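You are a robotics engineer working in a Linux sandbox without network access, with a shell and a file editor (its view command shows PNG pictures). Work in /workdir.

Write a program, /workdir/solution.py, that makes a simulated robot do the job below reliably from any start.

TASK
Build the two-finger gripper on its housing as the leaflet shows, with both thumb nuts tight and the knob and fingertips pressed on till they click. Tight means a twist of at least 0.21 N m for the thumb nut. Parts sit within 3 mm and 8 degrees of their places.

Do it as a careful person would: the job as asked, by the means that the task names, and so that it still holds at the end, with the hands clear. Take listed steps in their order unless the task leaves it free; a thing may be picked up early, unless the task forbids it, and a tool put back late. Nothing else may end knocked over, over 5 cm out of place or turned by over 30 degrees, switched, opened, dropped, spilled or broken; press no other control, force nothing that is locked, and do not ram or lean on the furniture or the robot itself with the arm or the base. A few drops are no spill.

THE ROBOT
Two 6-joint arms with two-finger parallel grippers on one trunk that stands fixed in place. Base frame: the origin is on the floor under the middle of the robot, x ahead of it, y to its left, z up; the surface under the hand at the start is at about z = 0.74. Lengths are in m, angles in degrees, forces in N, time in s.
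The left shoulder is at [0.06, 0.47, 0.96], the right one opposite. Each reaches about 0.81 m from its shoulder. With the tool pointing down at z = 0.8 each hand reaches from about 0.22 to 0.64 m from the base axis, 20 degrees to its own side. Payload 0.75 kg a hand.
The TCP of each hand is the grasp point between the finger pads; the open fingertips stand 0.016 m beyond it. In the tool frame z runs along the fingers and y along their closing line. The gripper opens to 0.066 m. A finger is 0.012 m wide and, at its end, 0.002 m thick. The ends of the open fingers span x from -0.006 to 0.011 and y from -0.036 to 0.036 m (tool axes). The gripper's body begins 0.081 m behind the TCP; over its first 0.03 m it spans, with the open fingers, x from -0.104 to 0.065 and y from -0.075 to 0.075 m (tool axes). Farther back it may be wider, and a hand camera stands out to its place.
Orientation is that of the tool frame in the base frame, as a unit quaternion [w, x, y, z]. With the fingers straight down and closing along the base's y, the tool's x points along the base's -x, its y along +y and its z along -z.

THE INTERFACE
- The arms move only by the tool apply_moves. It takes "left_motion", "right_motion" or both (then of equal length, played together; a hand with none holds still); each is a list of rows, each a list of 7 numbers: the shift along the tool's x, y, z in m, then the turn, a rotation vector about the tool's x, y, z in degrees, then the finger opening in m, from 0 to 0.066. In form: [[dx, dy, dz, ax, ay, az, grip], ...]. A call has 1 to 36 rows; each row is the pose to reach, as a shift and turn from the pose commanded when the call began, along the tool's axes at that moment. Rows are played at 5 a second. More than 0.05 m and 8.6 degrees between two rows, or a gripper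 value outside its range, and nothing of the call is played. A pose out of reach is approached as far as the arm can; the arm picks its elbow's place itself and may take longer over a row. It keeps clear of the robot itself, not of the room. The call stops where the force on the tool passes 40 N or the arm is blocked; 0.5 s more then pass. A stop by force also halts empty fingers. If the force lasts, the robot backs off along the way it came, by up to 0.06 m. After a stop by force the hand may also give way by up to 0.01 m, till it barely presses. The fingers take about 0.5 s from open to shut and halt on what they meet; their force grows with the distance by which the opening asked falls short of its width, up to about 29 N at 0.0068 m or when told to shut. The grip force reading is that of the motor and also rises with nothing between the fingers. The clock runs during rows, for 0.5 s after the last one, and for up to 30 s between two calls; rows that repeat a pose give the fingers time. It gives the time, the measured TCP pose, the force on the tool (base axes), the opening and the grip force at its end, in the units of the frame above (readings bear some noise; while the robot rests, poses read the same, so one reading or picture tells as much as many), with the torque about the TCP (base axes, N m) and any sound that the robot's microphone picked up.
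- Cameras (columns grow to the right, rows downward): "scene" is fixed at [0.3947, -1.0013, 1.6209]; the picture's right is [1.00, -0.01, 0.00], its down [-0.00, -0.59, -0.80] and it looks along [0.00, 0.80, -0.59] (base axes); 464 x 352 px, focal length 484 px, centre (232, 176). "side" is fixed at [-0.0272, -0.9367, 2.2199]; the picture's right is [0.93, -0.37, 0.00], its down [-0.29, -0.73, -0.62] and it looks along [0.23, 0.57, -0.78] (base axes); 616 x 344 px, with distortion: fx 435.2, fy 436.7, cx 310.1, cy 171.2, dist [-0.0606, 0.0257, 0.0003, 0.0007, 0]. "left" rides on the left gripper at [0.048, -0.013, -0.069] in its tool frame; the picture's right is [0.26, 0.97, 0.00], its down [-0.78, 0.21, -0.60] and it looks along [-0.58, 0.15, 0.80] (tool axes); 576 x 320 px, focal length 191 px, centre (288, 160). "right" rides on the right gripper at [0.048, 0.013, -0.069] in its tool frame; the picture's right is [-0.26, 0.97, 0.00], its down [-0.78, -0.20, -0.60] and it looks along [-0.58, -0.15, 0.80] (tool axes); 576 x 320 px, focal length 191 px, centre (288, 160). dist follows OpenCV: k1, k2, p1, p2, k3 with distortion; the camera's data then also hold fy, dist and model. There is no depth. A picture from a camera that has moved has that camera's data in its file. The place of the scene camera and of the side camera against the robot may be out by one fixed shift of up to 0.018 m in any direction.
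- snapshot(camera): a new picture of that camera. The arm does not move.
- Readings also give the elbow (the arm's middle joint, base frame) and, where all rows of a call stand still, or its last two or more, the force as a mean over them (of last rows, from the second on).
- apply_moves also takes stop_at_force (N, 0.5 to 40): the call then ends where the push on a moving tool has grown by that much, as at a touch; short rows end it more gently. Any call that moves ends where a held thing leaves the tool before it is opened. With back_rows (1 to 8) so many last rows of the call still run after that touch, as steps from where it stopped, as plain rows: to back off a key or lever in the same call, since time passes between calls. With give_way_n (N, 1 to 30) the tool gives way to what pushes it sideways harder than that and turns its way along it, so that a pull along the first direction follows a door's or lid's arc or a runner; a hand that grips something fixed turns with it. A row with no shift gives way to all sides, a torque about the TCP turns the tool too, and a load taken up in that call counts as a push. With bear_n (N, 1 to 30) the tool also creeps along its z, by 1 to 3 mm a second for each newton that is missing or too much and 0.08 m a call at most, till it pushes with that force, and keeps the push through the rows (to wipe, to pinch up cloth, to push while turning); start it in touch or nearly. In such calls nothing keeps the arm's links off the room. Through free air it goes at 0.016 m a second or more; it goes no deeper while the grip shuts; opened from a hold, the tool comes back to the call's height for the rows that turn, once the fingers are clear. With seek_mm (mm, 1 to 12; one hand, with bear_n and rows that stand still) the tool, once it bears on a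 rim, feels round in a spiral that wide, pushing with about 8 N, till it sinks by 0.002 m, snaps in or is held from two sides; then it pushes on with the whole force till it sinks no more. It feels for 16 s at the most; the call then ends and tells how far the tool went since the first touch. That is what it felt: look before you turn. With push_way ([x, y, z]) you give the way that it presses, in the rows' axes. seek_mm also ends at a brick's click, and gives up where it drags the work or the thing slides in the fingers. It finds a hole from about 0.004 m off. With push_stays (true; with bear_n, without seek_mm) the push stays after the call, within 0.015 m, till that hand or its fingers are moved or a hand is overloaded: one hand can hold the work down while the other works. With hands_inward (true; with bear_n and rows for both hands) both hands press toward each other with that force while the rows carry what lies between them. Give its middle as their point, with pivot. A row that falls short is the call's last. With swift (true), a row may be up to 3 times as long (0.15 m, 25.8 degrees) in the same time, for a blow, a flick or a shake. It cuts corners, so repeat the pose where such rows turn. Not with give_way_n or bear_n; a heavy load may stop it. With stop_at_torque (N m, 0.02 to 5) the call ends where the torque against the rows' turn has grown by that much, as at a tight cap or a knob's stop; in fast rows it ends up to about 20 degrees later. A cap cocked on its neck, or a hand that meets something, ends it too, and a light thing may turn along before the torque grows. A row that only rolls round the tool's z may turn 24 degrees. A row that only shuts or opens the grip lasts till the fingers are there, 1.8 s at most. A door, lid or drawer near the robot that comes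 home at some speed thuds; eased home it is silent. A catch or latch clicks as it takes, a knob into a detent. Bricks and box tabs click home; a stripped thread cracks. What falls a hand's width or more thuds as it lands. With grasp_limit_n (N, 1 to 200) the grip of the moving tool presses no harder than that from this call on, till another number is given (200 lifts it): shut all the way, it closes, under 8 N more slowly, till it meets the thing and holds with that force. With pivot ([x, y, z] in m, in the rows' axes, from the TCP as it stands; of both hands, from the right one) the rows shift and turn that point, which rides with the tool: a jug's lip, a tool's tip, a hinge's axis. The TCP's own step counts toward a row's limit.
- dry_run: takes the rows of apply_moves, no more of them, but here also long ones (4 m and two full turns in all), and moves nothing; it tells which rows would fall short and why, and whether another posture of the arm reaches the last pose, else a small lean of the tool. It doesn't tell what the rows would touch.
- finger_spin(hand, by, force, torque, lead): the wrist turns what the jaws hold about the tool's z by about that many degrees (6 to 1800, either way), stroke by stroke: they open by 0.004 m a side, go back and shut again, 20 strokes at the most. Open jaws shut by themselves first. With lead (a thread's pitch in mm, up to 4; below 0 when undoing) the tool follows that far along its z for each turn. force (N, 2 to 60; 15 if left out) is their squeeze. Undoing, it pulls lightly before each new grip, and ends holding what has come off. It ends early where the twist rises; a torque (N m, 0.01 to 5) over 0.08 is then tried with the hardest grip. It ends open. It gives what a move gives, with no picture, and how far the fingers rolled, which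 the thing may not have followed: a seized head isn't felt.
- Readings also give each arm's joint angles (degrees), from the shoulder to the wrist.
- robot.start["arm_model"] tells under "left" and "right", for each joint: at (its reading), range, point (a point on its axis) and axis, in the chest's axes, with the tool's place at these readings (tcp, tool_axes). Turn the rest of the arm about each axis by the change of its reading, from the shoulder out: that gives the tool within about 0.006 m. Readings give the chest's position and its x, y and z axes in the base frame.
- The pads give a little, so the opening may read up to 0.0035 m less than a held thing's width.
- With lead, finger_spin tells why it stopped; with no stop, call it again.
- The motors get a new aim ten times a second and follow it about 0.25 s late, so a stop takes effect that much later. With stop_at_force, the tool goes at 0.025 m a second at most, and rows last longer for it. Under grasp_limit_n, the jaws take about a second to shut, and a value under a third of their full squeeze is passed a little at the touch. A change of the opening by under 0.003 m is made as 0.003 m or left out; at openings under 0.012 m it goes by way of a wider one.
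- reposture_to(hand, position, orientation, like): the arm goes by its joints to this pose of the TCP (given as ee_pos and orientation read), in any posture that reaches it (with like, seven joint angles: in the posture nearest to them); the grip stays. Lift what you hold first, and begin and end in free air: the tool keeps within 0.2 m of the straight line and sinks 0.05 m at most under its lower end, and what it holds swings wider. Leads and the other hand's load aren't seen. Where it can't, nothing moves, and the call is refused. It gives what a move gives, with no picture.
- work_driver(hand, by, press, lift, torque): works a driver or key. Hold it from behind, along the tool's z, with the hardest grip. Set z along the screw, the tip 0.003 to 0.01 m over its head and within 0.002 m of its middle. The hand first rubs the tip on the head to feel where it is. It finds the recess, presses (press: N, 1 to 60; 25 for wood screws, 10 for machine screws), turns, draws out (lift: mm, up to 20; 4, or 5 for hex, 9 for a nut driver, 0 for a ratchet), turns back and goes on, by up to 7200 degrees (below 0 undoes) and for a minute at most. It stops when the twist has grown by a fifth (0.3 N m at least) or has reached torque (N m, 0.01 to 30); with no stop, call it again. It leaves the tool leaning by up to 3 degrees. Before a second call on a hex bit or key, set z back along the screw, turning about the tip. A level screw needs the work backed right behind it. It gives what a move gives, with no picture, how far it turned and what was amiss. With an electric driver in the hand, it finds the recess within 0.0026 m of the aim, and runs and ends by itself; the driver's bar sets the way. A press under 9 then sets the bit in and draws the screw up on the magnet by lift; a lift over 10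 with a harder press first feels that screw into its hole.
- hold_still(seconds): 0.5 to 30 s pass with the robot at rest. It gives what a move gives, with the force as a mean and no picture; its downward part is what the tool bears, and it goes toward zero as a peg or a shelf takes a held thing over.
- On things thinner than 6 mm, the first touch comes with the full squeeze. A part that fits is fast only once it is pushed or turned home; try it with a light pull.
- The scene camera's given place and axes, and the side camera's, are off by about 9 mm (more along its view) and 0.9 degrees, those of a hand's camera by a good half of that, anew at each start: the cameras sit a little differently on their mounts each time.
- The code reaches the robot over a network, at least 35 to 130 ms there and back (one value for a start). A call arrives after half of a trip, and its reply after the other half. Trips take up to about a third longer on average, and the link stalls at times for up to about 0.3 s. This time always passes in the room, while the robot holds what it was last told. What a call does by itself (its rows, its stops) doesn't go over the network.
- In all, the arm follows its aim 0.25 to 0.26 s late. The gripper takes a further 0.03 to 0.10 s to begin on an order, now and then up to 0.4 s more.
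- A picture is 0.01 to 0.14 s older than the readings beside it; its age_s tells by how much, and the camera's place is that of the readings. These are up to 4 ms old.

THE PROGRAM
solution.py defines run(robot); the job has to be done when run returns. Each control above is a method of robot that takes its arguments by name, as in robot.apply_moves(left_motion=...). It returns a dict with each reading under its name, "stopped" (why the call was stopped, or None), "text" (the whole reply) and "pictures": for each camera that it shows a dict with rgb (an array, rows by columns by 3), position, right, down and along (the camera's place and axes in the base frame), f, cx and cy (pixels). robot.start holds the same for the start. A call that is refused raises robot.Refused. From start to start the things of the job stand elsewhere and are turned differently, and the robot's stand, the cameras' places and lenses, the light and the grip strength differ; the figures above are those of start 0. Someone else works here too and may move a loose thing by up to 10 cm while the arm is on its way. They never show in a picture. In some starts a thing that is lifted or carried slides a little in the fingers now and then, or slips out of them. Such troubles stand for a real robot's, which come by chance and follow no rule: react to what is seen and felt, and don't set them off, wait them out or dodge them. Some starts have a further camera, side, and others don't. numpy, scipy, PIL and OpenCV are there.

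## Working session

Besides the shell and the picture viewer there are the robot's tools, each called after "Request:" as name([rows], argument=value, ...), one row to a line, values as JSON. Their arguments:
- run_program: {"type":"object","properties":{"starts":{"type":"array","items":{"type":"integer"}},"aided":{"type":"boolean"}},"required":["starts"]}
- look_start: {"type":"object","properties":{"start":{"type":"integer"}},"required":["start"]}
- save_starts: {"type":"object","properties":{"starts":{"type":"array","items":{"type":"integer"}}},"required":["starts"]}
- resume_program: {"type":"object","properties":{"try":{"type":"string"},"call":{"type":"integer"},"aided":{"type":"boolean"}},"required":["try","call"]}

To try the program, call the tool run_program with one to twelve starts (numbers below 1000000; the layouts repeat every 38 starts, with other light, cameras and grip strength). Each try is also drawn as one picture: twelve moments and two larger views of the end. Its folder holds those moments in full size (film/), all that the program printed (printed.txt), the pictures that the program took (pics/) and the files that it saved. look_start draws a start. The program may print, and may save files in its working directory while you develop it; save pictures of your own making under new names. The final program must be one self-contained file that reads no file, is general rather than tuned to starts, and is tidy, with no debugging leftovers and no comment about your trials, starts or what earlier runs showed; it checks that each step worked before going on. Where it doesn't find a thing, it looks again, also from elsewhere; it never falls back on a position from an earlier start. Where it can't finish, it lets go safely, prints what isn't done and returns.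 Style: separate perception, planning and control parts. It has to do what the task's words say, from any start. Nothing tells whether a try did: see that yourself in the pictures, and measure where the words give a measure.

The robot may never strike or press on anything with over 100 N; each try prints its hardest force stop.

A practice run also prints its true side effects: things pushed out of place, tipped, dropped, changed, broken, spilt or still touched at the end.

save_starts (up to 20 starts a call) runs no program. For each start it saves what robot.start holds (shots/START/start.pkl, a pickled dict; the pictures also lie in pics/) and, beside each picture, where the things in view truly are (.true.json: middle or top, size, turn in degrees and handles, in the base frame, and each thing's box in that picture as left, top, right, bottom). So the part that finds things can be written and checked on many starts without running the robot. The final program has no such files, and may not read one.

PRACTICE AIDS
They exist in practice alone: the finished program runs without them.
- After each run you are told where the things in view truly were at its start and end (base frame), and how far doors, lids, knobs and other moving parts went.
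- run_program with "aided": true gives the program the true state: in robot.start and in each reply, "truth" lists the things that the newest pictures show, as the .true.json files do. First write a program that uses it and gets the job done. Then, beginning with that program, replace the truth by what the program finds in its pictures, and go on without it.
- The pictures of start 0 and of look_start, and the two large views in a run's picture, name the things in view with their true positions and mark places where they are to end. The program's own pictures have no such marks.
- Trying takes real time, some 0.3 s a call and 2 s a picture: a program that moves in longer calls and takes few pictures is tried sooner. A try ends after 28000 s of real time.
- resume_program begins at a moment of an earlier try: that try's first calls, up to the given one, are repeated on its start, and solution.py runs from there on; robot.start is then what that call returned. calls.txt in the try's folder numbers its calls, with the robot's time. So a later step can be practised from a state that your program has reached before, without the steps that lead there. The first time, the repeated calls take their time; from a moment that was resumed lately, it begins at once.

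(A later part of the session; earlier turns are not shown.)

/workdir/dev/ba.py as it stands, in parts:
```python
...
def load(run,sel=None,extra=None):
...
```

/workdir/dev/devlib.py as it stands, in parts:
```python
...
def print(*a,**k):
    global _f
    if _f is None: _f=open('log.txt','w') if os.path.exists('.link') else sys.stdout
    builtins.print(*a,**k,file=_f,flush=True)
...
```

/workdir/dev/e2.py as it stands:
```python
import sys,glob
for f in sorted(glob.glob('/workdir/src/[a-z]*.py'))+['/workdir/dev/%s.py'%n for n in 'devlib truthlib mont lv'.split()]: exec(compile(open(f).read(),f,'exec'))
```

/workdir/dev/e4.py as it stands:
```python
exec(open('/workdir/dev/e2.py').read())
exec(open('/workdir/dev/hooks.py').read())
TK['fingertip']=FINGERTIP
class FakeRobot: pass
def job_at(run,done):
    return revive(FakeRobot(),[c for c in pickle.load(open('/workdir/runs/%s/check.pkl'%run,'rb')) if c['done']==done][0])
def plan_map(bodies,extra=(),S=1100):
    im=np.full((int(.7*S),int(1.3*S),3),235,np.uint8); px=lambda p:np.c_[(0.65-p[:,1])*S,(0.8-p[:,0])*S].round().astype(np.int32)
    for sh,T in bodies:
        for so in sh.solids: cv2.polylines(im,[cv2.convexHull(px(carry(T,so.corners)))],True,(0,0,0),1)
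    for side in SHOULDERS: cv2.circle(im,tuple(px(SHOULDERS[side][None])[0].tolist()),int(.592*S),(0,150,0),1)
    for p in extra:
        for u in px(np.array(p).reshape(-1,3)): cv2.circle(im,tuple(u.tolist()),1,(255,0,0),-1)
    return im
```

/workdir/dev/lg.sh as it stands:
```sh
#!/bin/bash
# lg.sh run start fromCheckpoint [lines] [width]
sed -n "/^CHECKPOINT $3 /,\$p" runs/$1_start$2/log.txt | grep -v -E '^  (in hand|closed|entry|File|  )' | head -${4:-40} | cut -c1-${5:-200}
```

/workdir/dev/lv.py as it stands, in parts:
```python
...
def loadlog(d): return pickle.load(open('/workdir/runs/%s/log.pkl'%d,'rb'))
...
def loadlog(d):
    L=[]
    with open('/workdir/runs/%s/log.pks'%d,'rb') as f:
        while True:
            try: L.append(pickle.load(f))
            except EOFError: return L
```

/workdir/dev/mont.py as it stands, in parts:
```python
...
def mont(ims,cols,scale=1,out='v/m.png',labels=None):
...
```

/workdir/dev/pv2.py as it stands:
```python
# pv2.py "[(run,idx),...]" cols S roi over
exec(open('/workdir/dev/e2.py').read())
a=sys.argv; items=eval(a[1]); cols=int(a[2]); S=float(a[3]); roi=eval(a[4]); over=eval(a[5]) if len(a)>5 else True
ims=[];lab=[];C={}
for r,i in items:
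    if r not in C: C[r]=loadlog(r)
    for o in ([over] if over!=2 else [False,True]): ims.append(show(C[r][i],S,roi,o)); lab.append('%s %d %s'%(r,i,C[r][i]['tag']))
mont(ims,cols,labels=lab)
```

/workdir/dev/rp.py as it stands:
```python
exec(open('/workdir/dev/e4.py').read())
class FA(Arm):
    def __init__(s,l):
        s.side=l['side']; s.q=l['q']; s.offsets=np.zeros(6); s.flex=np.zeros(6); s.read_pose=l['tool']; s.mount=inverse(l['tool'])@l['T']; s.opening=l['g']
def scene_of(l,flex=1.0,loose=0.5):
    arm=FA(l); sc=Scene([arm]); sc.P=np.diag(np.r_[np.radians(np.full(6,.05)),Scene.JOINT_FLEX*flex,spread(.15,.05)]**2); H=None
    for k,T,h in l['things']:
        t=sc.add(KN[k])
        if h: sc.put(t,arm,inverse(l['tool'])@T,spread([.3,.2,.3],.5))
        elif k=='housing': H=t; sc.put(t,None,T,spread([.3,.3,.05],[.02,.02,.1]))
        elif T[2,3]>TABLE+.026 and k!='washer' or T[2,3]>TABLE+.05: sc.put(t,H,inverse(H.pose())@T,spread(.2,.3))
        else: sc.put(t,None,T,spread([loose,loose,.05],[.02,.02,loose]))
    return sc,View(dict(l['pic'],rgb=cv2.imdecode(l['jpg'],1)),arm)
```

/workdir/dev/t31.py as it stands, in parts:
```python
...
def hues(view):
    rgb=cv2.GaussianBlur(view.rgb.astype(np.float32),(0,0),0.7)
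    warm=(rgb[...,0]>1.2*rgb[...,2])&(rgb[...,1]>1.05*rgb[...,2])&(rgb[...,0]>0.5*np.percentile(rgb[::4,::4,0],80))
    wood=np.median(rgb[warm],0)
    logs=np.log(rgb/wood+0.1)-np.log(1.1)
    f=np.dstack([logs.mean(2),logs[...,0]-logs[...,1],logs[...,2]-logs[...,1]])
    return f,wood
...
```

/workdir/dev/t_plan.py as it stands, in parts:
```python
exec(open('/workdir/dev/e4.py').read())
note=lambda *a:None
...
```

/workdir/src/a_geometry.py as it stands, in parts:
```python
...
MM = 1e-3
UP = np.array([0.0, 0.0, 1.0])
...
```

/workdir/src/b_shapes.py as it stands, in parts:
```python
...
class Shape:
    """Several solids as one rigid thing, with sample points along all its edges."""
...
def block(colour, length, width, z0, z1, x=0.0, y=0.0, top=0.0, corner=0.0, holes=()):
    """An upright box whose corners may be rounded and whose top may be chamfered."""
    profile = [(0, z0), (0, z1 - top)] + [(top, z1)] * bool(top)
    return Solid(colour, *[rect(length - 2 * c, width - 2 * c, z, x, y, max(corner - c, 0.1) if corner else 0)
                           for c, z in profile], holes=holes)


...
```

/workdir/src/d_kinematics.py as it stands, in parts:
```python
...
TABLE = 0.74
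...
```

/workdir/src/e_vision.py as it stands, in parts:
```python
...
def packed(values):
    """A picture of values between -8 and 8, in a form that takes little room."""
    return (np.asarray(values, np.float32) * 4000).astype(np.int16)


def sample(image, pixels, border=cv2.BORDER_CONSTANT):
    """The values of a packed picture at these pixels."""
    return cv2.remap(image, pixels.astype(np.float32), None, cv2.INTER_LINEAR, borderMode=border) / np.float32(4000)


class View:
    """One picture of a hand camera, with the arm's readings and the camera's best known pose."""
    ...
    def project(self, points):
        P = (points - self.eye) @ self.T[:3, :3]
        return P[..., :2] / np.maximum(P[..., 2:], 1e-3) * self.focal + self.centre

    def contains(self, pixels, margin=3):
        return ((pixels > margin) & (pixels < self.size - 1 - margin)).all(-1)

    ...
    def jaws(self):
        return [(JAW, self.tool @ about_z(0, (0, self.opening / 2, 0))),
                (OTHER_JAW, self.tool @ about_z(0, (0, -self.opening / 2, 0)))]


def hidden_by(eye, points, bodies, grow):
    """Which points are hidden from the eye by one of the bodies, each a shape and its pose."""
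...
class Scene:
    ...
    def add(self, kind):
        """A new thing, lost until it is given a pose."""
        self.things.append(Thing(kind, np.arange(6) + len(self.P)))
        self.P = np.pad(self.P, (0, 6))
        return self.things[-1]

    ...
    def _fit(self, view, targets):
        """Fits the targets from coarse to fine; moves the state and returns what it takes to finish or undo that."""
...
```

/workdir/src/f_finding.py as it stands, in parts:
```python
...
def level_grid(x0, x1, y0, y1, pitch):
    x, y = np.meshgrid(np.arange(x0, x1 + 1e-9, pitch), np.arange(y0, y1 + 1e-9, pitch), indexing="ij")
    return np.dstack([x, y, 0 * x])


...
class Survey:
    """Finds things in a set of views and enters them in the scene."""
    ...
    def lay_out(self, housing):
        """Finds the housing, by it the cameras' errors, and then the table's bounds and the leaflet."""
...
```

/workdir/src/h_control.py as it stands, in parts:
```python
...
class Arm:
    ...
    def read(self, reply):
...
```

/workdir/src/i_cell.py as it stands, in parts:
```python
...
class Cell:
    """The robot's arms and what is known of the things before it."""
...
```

View /workdir/v/m.png

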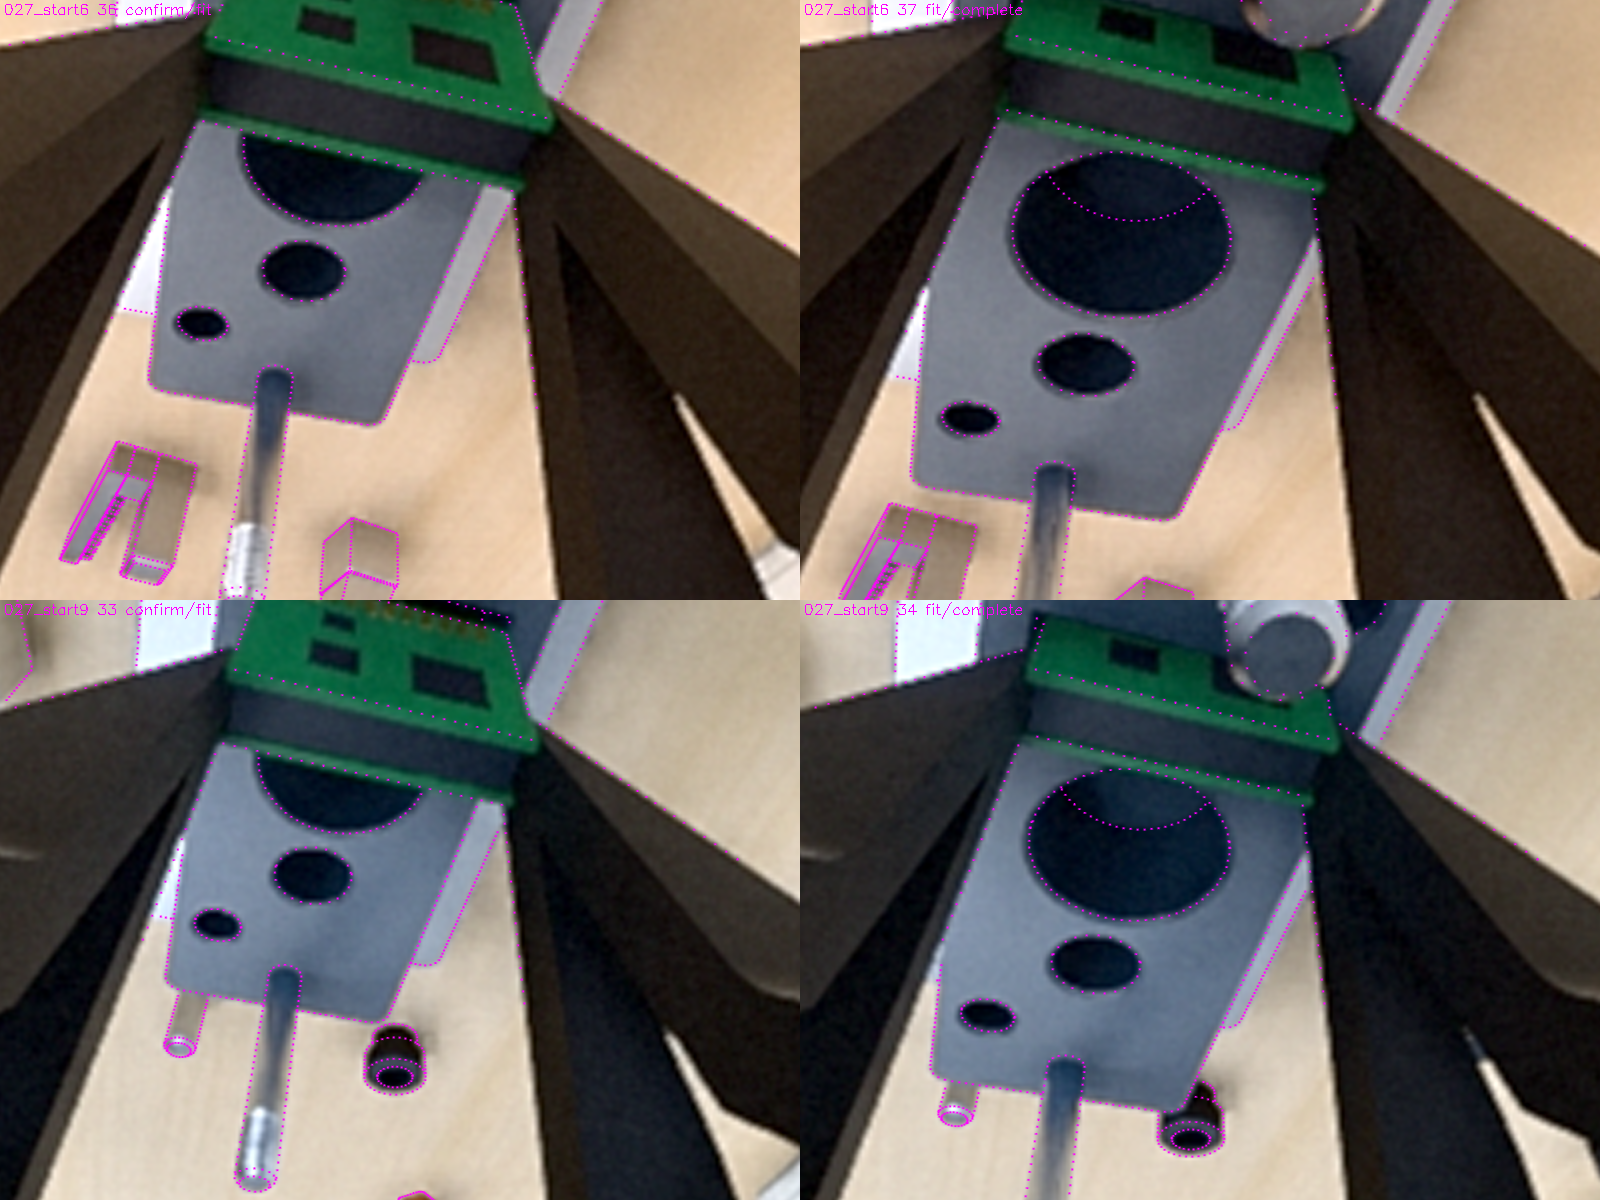

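```bash
cd /workdir && python3 dev/pv2.py "[('027_start6',33),('027_start6',34),('027_start8',32),('027_start8',33),('027_start11',32),('027_start11',33)]" 3 3.2 "(205,50,370,190)" 1; grep -m1 -A5 "INSTALL driver" runs/027_start8/log.txt runs/027_start11/log.txt | cut -c1-120
```

```text
runs/027_start8/log.txt:INSTALL driver board left lean 0 cant 0 0 w 0.04 cost 3.4 t 32
runs/027_start8/log.txt-  see #26 [-0.69  0.18 -0.04] housing 0.70
runs/027_start8/log.txt-  see #27 [-0.07  0.07  0.4 ] housing 0.64
runs/027_start8/log.txt-  closed 38.8 33.4 [ 0.17 -0.34  1.34 -0.12 -0.08 -0.1 ]
runs/027_start8/log.txt-  see #28 [ 0.01 -0.22 -0.47] housing 0.69 driver b 0.70
runs/027_start8/log.txt-  in hand [-0.4   0.05 -0.11 -0.02  0.4  -0.04]
--
runs/027_start11/log.txt:INSTALL driver board left lean -29 cant 0 0 w 0.011 cost 12.1 t 33
runs/027_start11/log.txt-  see #26 [ 0.16 -0.22  0.02] 
runs/027_start11/log.txt-  see #27 [ 0.25 -0.07  0.1 ] 
runs/027_start11/log.txt-  closed 10.7 32.7 [-0.03 -0.45  0.15 -0.01  0.07 -0.26]
runs/027_start11/log.txt-  see #28 [-0.09 -0.06  0.2 ] driver b 0.73
runs/027_start11/log.txt-  in hand [ 0.02  0.16  0.3  -0.12 -0.09 -0.52]
```

```bash
cd /workdir && python3 dev/pv2.py "[('027_start6',33),('027_start8',28),('027_start11',27),('027_start11',28)]" 4 2.4 "(205,30,370,190)" 2
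```

```text
(no output)
```

View /workdir/v/m.png

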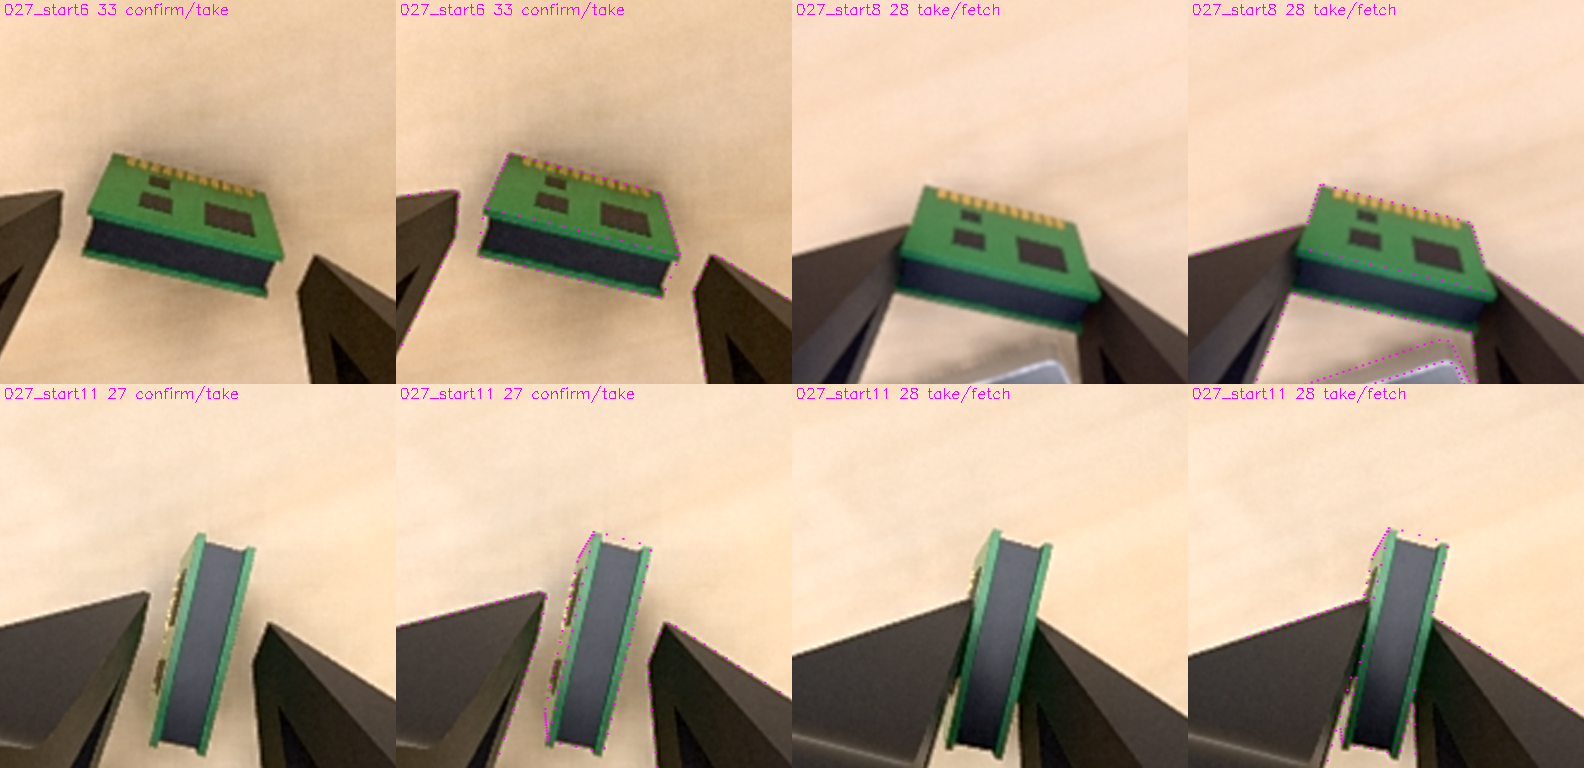

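```bash
cd /workdir && cat > /tmp/d.py <<'EOF'
exec(open('/workdir/dev/rp.py').read())
items=[]
for s in (6,7,8,9,11,12,14,16):
    L=loadlog('027_start%d'%s); n=0
    for l in L:
        if l['tag'] in('confirm/take','take/fetch') and n<3: items.append(l); n+=1
    del L
def q(W,t,cl,ct,H=32.6,Ln=39.8):
    k=KN['driver board']; k.shape=Shape(*[block('green',t,Ln,0,H,w*(W-t)/2) for w in(1,-1)],block('black',W-2*t,cl,0,ct)) if t else Shape(block('green',W,Ln,0,H))
    r=[]
    for l in items:
        sc,v=scene_of(l); b=[x for x in sc.things if x.kind is k][0]
        r.append(sc._fit(v,[0,1,b])[0][2].quality)
    return np.mean(r)
print('box %.3f'%q(11,0,0,0))
p=[11,1.6,37.8,31.6,32.6,39.8]; best=q(*p); print(best)
for it in range(2):
  for i,d in enumerate([.3,.2,.5,.5,.3,.3]):
    for sg in(1,-1):
        while True:
            c=list(p); c[i]+=sg*d; r=q(*c)
            if r>best+.001: best,p=r,c
            else: break
  print(p,best)
EOF
time python3 /tmp/d.py
```

```text
box 0.775
0.7265306512810964
[11, 1.0000000000000002, 37.8, 32.6, 32.300000000000004, 39.8] 0.756360784509579
[10.399999999999999, 1.0000000000000002, 37.8, 32.6, 32.6, 39.5] 0.766211458558013
real	0m28.902s
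user	0m28.322s
sys	0m0.304s
```

```bash
cd /workdir && dev/lg.sh 027 7 8 22 260; echo; dev/lg.sh 027 14 4 45 260
```

```text
CHECKPOINT 8 call 624
MOVE rack left lean 0 cant 0 0 w 0.014 cost 0.4 t 922
  see #188 [ 0.25  0.96 -1.26] housing 0.78
  see #189 [-0.07 -0.15 -0.17] housing 0.77
  see #190 [-0.    0.12 -0.29] housing 0.73 rack 0.62
  see #191 [-0.23 -0.24  1.38] housing 0.80 rack 0.67
  lower 1.9/-1(-0.0,0.5)-0 -0.3/0(-0.3,1.3)4 -0.2/3(0.1,0.3)12 -0.2/5(0.2,0.3)10
  see #192 [-0.19  0.16  0.16] housing 0.78 rack 0.35
SETBACK the rack is not where it was
  find rack 31 e0.19 c0.77 [239.44  86.95] 15 e0.08 c0.89 [212.41 -82.92]
  find finger 32 e0.16 c0.88 [236.57  57.25] 19 e0.14 c0.78 [237.53 -48.83]
  again rack 31 e0.19 c0.77 [239.44  86.95] 15 e0.08 c0.89 [212.41 -82.92]
  again rack 29 e0.13 c0.81 [236.71 155.65] 26 e0.13 c0.66 [230.86  80.8 ]
  again rack 26 e0.13 c0.66 [231.23  81.68] 20 e0.16 c0.67 [238.68 -39.47]
  again rack 26 e0.17 c0.74 [239.44 -84.35] 26 e0.13 c0.66 [231.23  81.68]
  again finger 30 e0.17 c0.68 [235.13  49.33] 23 e0.14 c0.61 [231.93   1.09]
  again finger 28 e0.14 c0.73 [235.13  29.01] 27 e0.13 c0.71 [235.37  25.33]
  again finger 28 e0.14 c0.73 [235.13  29.01] 27 e0.13 c0.71 [235.37  25.33]
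  again finger 42 e0.12 c0.94 [227.85  -0.99] 37 e0.14 c0.85 [224.57  -3.23]
  find rack 40 e0.22 c0.77 [ 238.74 -128.85] 39 e0.17 c0.84 [234.96 214.41]
  find finger 34 e0.13 c0.89 [232.09 203.13] 33 e0.12 c0.92 [ 237.29 -156.07]
  again rack 40 e0.22 c0.77 [ 238.74 -128.85] 39 e0.17 c0.84 [234.96 214.41]

CHECKPOINT 4 call 220
INSTALL dowel pin left lean 15 cant 0 0 w 0.01 cost 7.0 t 298
  see #68 [-0.4   0.55  0.72] housing 0.69
  see #69 [-0.1   0.09 -0.08] housing 0.74
  see #70 [ 0.42 -0.86 -0.09] housing 0.70 dowel pi 0.76
  see #71 [ 0.43 -0.09 -0.74] housing 0.68 dowel pi 0.73
  see #72 [ 0.16  0.32 -0.17] housing 0.65 dowel pi 0.55
  lower 10.7/-1(0.3,-0.2)2 9.5/1(0.5,-0.1)1 8.1/2(0.7,-0.8)2 5.5/2(0.6,-0.8)1 2.4/2(0.1,-0.2)1 1.0/3(0.6,-0.6)3 -0.1/4(1.0,-1.0)5 -0.1/7(1.0,-1.0)8
  SLID 0.00 0.60 [ -0.18  -0.02  -0.2   -0.03 -26.85   0.01]
  see #73 [-0.07  0.06 -0.03] housing 0.66
  DOWN [  6.64  -6.62   7.14 -19.22 -18.97  -0.24]
  SLID 0.40 0.63 [-4.06 -0.11 -3.17  0.07  1.87  0.05]
  see #74 [-0.33 -0.49 -0.58] housing 0.13 rack gui 0.24 dowel pi 0.64
SETBACK the housing is not where it was
travel stopped stopped in row 4 (left hand): the force on the tool passed its limit at 40 N (the readings are from after the stop) [-7.8  8.   0.9] 0.0087
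SETBACK the hand was stopped on its way
  find housing 167 e0.57 c0.88 [413.26  38.22]
  find rack guide
  again rack guide
  find rack guide 153 e0.71 c0.51 [476.69 199.22]
  SANK 1.6
  see #83 [-0.06 -0.28  0.76] housing 0.79 dowel pi 0.53
  see #84 [ 0.29  0.29 -0.  ] housing 0.79 dowel pi 0.59
  lower 13.6/0(-0.2,0.5)2 12.7/2(0.0,0.3)6 12.7/4(0.2,0.0)8
  SEEK [-4.87  2.03  7.29 -0.16 -0.14  0.42] the left tool went since the first touch: [-0.0049, 0.0023, -0.0053] stopped in row 2 (left hand): it sank and bears again, or is held from two sides
  see #85 [0.03 0.04 0.1 ] housing 0.79 dowel pi 0.72
  DOWN [-4.96  2.15  7.36 -0.21 -0.06  0.38]
  SLID 0.54 0.66 [ -0.47   0.05   0.69   0.13 -26.72   0.02]
  see #86 [ 0.04 -0.05 -0.14] housing 0.78 dowel pi 0.73
SETBACK the dowel pin has shifted too far in the fingers
  see #87 [-0.36  0.41 -0.69] dowel pi 0.70
  lower 1.3/-0(0.0,0.5)2 -0.7/1(0.7,-1.1)3 -0.7/3(0.7,-1.2)5
  see #88 [-0.12  0.08  0.11] dowel pi 0.23
SETBACK the dowel pin is not where it was
  find dowel pin 30 e0.56 c0.78 [281.06 153.45]
REFOUND dowel pin False [ 0.64 -6.13 -0.  ]
INSTALL dowel pin left lean -8 cant 0 0 w 0.01 cost 2.4 t 466
  see #93 [-0.26  0.29  0.73] housing 0.66
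  see #94 [-0.21  0.   -0.25] housing 0.62 washer h 0.37
  see #95 [ 0.21 -0.07  0.11] housing 0.74 dowel pi 0.75
  SANK 1.5
  see #96 [ 0.31 -0.44 -1.08] housing 0.80 dowel pi 0.67
  see #97 [ 0.37  0.49 -0.16] housing 0.78 dowel pi 0.76
  lower 13.3/1(-0.3,-0.4)2 11.1/1(0.2,-0.6)2 8.9/2(0.3,-0.4)1 5.8/1(0.0,0.0)2 4.7/2(0.1,-0.1)1 1.8/2(0.0,0.0)1 -0.8/2(0.1,-0.2)2 -1.0/4(0.1,-0.3)6
  see #98 [0.16 0.11 0.12] housing 0.74 dowel pi 0.73
```

```bash
cd /workdir && python3 - <<'EOF'
import pickle,glob
for s in list(range(6,18)):
    c=pickle.load(open('runs/027_start%d/check.pkl'%s,'rb'))[0]; print(s,[round(float(x),3) for x in c['table']],c['leaf'][:2,3].round(3),end=' | ')
EOF
python3 dev/pv2.py "[('027_start7',191),('027_start7',192),('027_start7',194),('027_start7',8)]" 2 1.35 "(0,0,576,320)" 1
```

```text
6 [0.213, 0.8, -0.604, 0.744] [0.692 0.11 ] | 7 [0.189, 0.8, -0.688, 0.692] [0.716 0.106] | 8 [0.189, 0.8, -0.692, 0.696] [0.644 0.018] | 9 [0.213, 0.8, -0.644, 0.744] [0.696 0.042] | 10 [0.209, 0.8, -0.596, 0.744] [0.676 0.094] | 11 [0.209, 0.8, -0.692, 0.688] [0.66  0.026] | 12 [0.213, 0.8, -0.744, 0.64] [0.66 0.07] | 13 [0.185, 0.8, -0.744, 0.744] [0.628 0.122] | 14 [0.217, 0.8, -0.744, 0.636] [ 0.688 -0.034] | 15 [0.193, 0.8, -0.644, 0.744] [0.632 0.054] | 16 [0.217, 0.8, -0.644, 0.74] [0.688 0.074] | 17 [0.213, 0.8, -0.64, 0.744] [0.704 0.082] | 
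```

View /workdir/v/m.png

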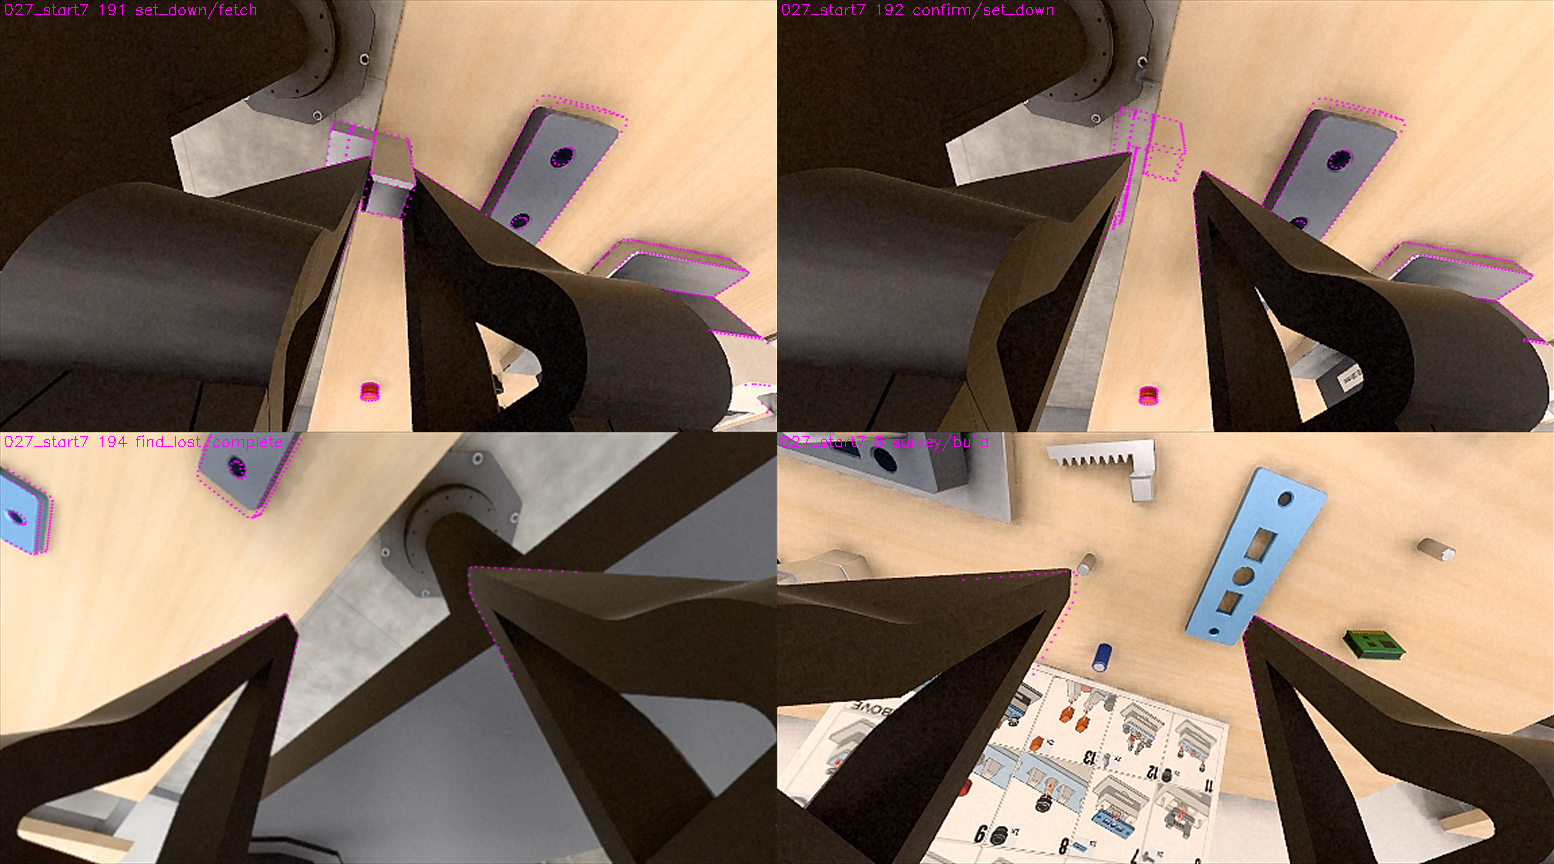

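```bash
cd /workdir && cat > dev/rs.py <<'EOF'
exec(open('/workdir/dev/e4.py').read())
def replay_views(run,tags=('survey/build',),upto=None):
    r=FakeRobot(); r.start=pickle.load(open('/workdir/runs/%s/start.pkl'%run,'rb')); cell=Cell(r); V=[]
    with open('/workdir/runs/%s/log.pks'%run,'rb') as f:
        while True:
            l=pickle.load(f)
            if l['tag'] not in tags: break
            a=cell.arms[l['side']]; a.read(l['reply']); V.append(View(dict(l['pic'],rgb=cv2.imdecode(l['jpg'],1)),a))
    return cell,V
EOF
cat > /tmp/d.py <<'EOF'
exec(open('/workdir/dev/rs.py').read())
ims=[]
for s in (7,15,17,11):
    cell,V=replay_views('027_start%d'%s); sv=Survey(cell.scene); sv.add(V); sv.lay_out(cell.housing)
    grid=level_grid(0.1,0.36,-0.75,0.75,2*MM)+TABLE*UP
    acc=np.zeros(grid.shape); n=np.zeros(grid.shape[:2]); mx=n.copy(); sm=n.copy()
    for c in sv.clues:
        px=c.view.project(grid).astype(np.float32); ok=sample(packed(~c.jaws),px)*(np.linalg.norm(grid-c.view.eye,axis=2)<0.5)
        acc+=ok[...,None]*cv2.remap(c.view.rgb,px,None,cv2.INTER_LINEAR); n+=ok; w=sample(c.hues[...,3],px)*ok; mx=np.maximum(mx,w); sm+=w
    a=(acc/(n[...,None]+1e-6))[::-1,::-1,::-1]; b=np.repeat((mx*255)[::-1,::-1,None],3,2)
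    im=np.hstack([a,b]).astype(np.uint8).copy(); y=int((0.36-cell.scene.table[0])/0.002); im[y,::4]=(0,0,255); cv2.putText(im,str(s),(5,15),0,.5,(0,0,255)); ims.append(im)
cv2.imwrite('v/m.png',np.vstack(ims))
EOF
python3 /tmp/d.py
```

```text
(no output)
```

View /workdir/v/m.png

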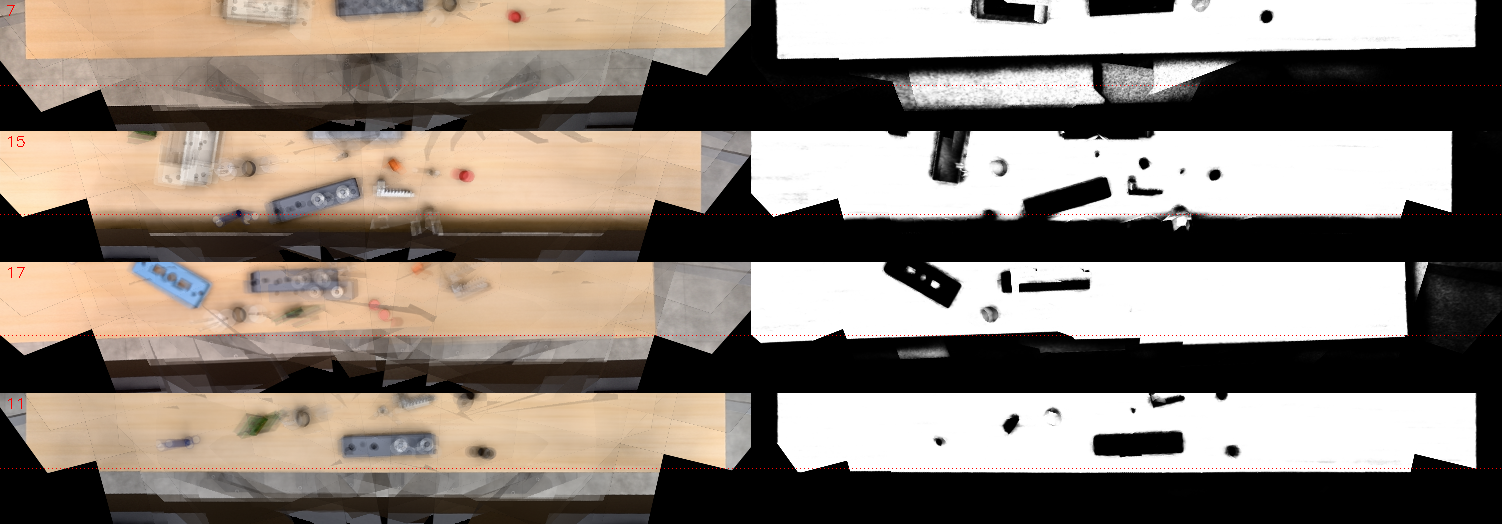

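```bash
cd /workdir && sed -n '/^CHECKPOINT 0/q;p' runs/027_start7/log.txt | cut -c1-150 | head -14; for s in 6 8 9 10 11 12 13 14 15 16 17; do echo -n "$s:$(sed -n '/^CHECKPOINT 0/q;p' runs/027_start$s/log.txt | grep -c again) "; done; echo; dev/lg.sh 027 6 16 40 170
```

```text
  find finger 34 e0.20 c0.86 [240.73 224.17] 31 e0.17 c0.84 [240.17 259.85]
  again finger 34 e0.20 c0.86 [240.73 224.17] 31 e0.17 c0.84 [240.17 259.85]
  again finger 31 e0.15 c0.90 [ 245.05 -329.99] 30 e0.14 c0.78 [233.13 243.77]
  again finger 32 e0.15 c0.89 [ 247.53 -169.91] 31 e0.15 c0.75 [ 244.57 -325.19]
  again finger 37 e0.11 c0.95 [ 239.37 -220.47] 31 e0.15 c0.75 [ 244.57 -325.19]
  find finger 37 e0.11 c0.95 [ 239.37 -220.47] 33 e0.16 c0.89 [237.77 344.09]
  again finger 37 e0.11 c0.95 [ 239.37 -220.47] 33 e0.16 c0.89 [237.77 344.09]
  again finger 34 e0.13 c0.90 [ 239.85 -263.83] 33 e0.16 c0.89 [237.77 344.09]
  again finger 33 e0.16 c0.89 [237.77 344.09] 33 e0.14 c0.92 [234.17 406.01]
  again finger 36 e0.16 c0.89 [232.33 442.01] 34 e0.13 c0.87 [233.77 384.41]
  find finger 35 e0.13 c0.88 [228.41 420.97] 34 e0.13 c0.89 [232.49 436.01]
  again finger 35 e0.13 c0.88 [228.41 420.97] 34 e0.13 c0.89 [232.49 436.01]
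  again finger 37 e0.13 c0.89 [228.57 427.77] 36 e0.12 c0.91 [225.29 446.73]
  again finger 34 e0.14 c0.88 [ 245.69 -435.91] 31 e0.13 c0.80 [ 239.85 -283.51]
6:4 8:0 9:2 10:1 11:1 12:0 13:4 14:4 15:5 16:5 17:55 
CHECKPOINT 16 call 1048
INSTALL finger left lean 0 cant 0 0 w 0.02 cost 0.1 t 1607
  see #243 [-0.22  0.47  0.44] housing 0.71 finger 0.02
SETBACK the finger is not where it was
  find finger 6 e0.48 c0.17 [469.97 225.4 ] 6 e0.47 c0.08 [470.61 225.48]
  again finger 6 e0.48 c0.17 [469.97 225.4 ] 6 e0.47 c0.08 [470.61 225.48]
  again finger 9 e0.43 c0.13 [489.17 218.52] 8 e0.44 c0.22 [488.61 215.88]
REFOUND finger False [ 60.35 -73.66   0.01]
INSTALL finger left lean 15 cant 0 0 w 0.02 cost 9.9 t 1664
  see #251 [ 0.83 -0.33  1.23] housing 0.81 finger 0.24
  see #252 [ 0.18 -0.04  0.12] housing 0.74 finger 0.26
SETBACK the fingers did not close on the finger
  find finger 12 e0.64 c0.45 [505.21 123.75] 12 e0.87 c0.42 [504.33 114.47]
  again finger 12 e0.64 c0.45 [505.21 123.75] 12 e0.87 c0.42 [504.33 114.47]
  again finger 18 e0.49 c0.23 [503.21 139.59] 12 e0.43 c0.36 [494.81 174.15]
REFOUND finger False [ 15.33 -77.76   0.  ]
MOVE finger left lean 0 cant 0 0 w 0.008 cost 2.9 t 1754
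  see #260 [-1.72 -0.07 -2.43] finger 0.04
SETBACK the finger is not where it was
  find finger 18 e0.34 c0.32 [640.61  66.7 ] 11 e0.48 c0.42 [501.49 100.06]
  again finger 18 e0.34 c0.32 [640.61  66.7 ] 11 e0.48 c0.42 [501.49 100.06]
  again finger 26 e0.34 c0.13 [641.41  67.18] 26 e0.34 c0.13 [641.41  67.18]
  again finger 22 e0.34 c0.06 [641.17  67.02] 22 e0.34 c0.07 [641.17  67.18]
  again finger 17 e0.73 c0.41 [502.93  92.22] 15 e0.60 c0.38 [499.09 129.74]
REFOUND finger False [  0.32 -47.38   0.  ]
MOVE finger right lean 15 cant 0 0 w 0.02 cost 4.1 t 1422
  see #274 [ 0.22  0.59 -0.08] 
  see #275 [-0.    0.36 -0.01] 
  see #276 [ 0.15 -0.2   0.53] finger 0.71
  see #277 [-1.37 -0.59  0.75] housing 0.81 finger 0.76
  lower 5.6/2(2.1,0.4)2 2.9/2(2.7,-0.9)1 0.7/2(2.5,-1.6)3 0.8/4(3.9,0.7)5 0.7/7(3.9,1.9)9
  see #278 [ 0.01 -0.15  0.33] housing 0.81
INSTALL finger left lean 0 cant 0 0 w 0.02 cost 1.1 t 1916
  see #279 [-1.49  0.88 -3.55] 
  see #280 [ 0.12  0.2  -0.43] 
  SANK 1.4
  see #281 [-0.15 -0.    0.31] finger 0.72
  see #282 [-0.02  0.06  1.19] housing 0.84 finger 0.78 finger 0.23
  see #283 [ 0.08 -0.02 -0.36] housing 0.83 finger 0.78 finger 0.23
  lower 14.2/-3(-1.4,1.4)-1 13.1/1(0.7,0.0)2 9.7/1(0.0,0.3)1 7.6/1(-0.2,0.7)2 4.1/-0(-0.3,0.9)1 2.7/1(-0.6,0.2)0 2.2/3(0.5,-1.0)2 0.6/4(0.0,-0.9)5 0.4/6(0.4,-1.2)14
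```

```bash
cd /workdir && cat > dev/tv.py <<'EOF'
# tv.py run "x,y,z" [n] : crops of the logged pictures nearest to a point
exec(open('/workdir/dev/e2.py').read())
ims=[];lab=[]
for run,p,n in eval(sys.argv[1]):
    L=loadlog(run); p=np.array(p); c=[]
    for i,l in enumerate(L[:eval(sys.argv[2]) if len(sys.argv)>2 else None]):
        v=LV(l); u=v.project(p)
        if (p-v.eye)@v.T[:3,2]>0 and v.contains(u,10) and not hidden_by(v.eye,p[None],v.jaws(),0)[0]: c.append((np.linalg.norm(p-v.eye),i,u))
    for d,i,u in sorted(c,key=lambda x:x[0])[:n]:
        im=cv2.getRectSubPix(LV(L[i]).rgb,(90,90),tuple(map(float,u))); ims.append(cv2.resize(im,None,fx=2.9,fy=2.9,interpolation=cv2.INTER_CUBIC)); lab.append('%s #%d %.2f'%(run[4:],i,d))
mont(ims,6,labels=lab)
EOF
python3 dev/tv.py "[('027_start6',(.638,.061,.77),6),('027_start7',(.633,-.132,.77),6)]" 32; cp v/m.png v/m1.png;  python3 dev/tv.py "[('027_start6',(.638,.061,.77),6)]"; python3 -c "
import cv2,numpy as np
a=cv2.imread('v/m1.png');b=cv2.imread('v/m.png');cv2.imwrite('v/m.png',np.vstack([a,b]))"
```

```text
(no output)
```

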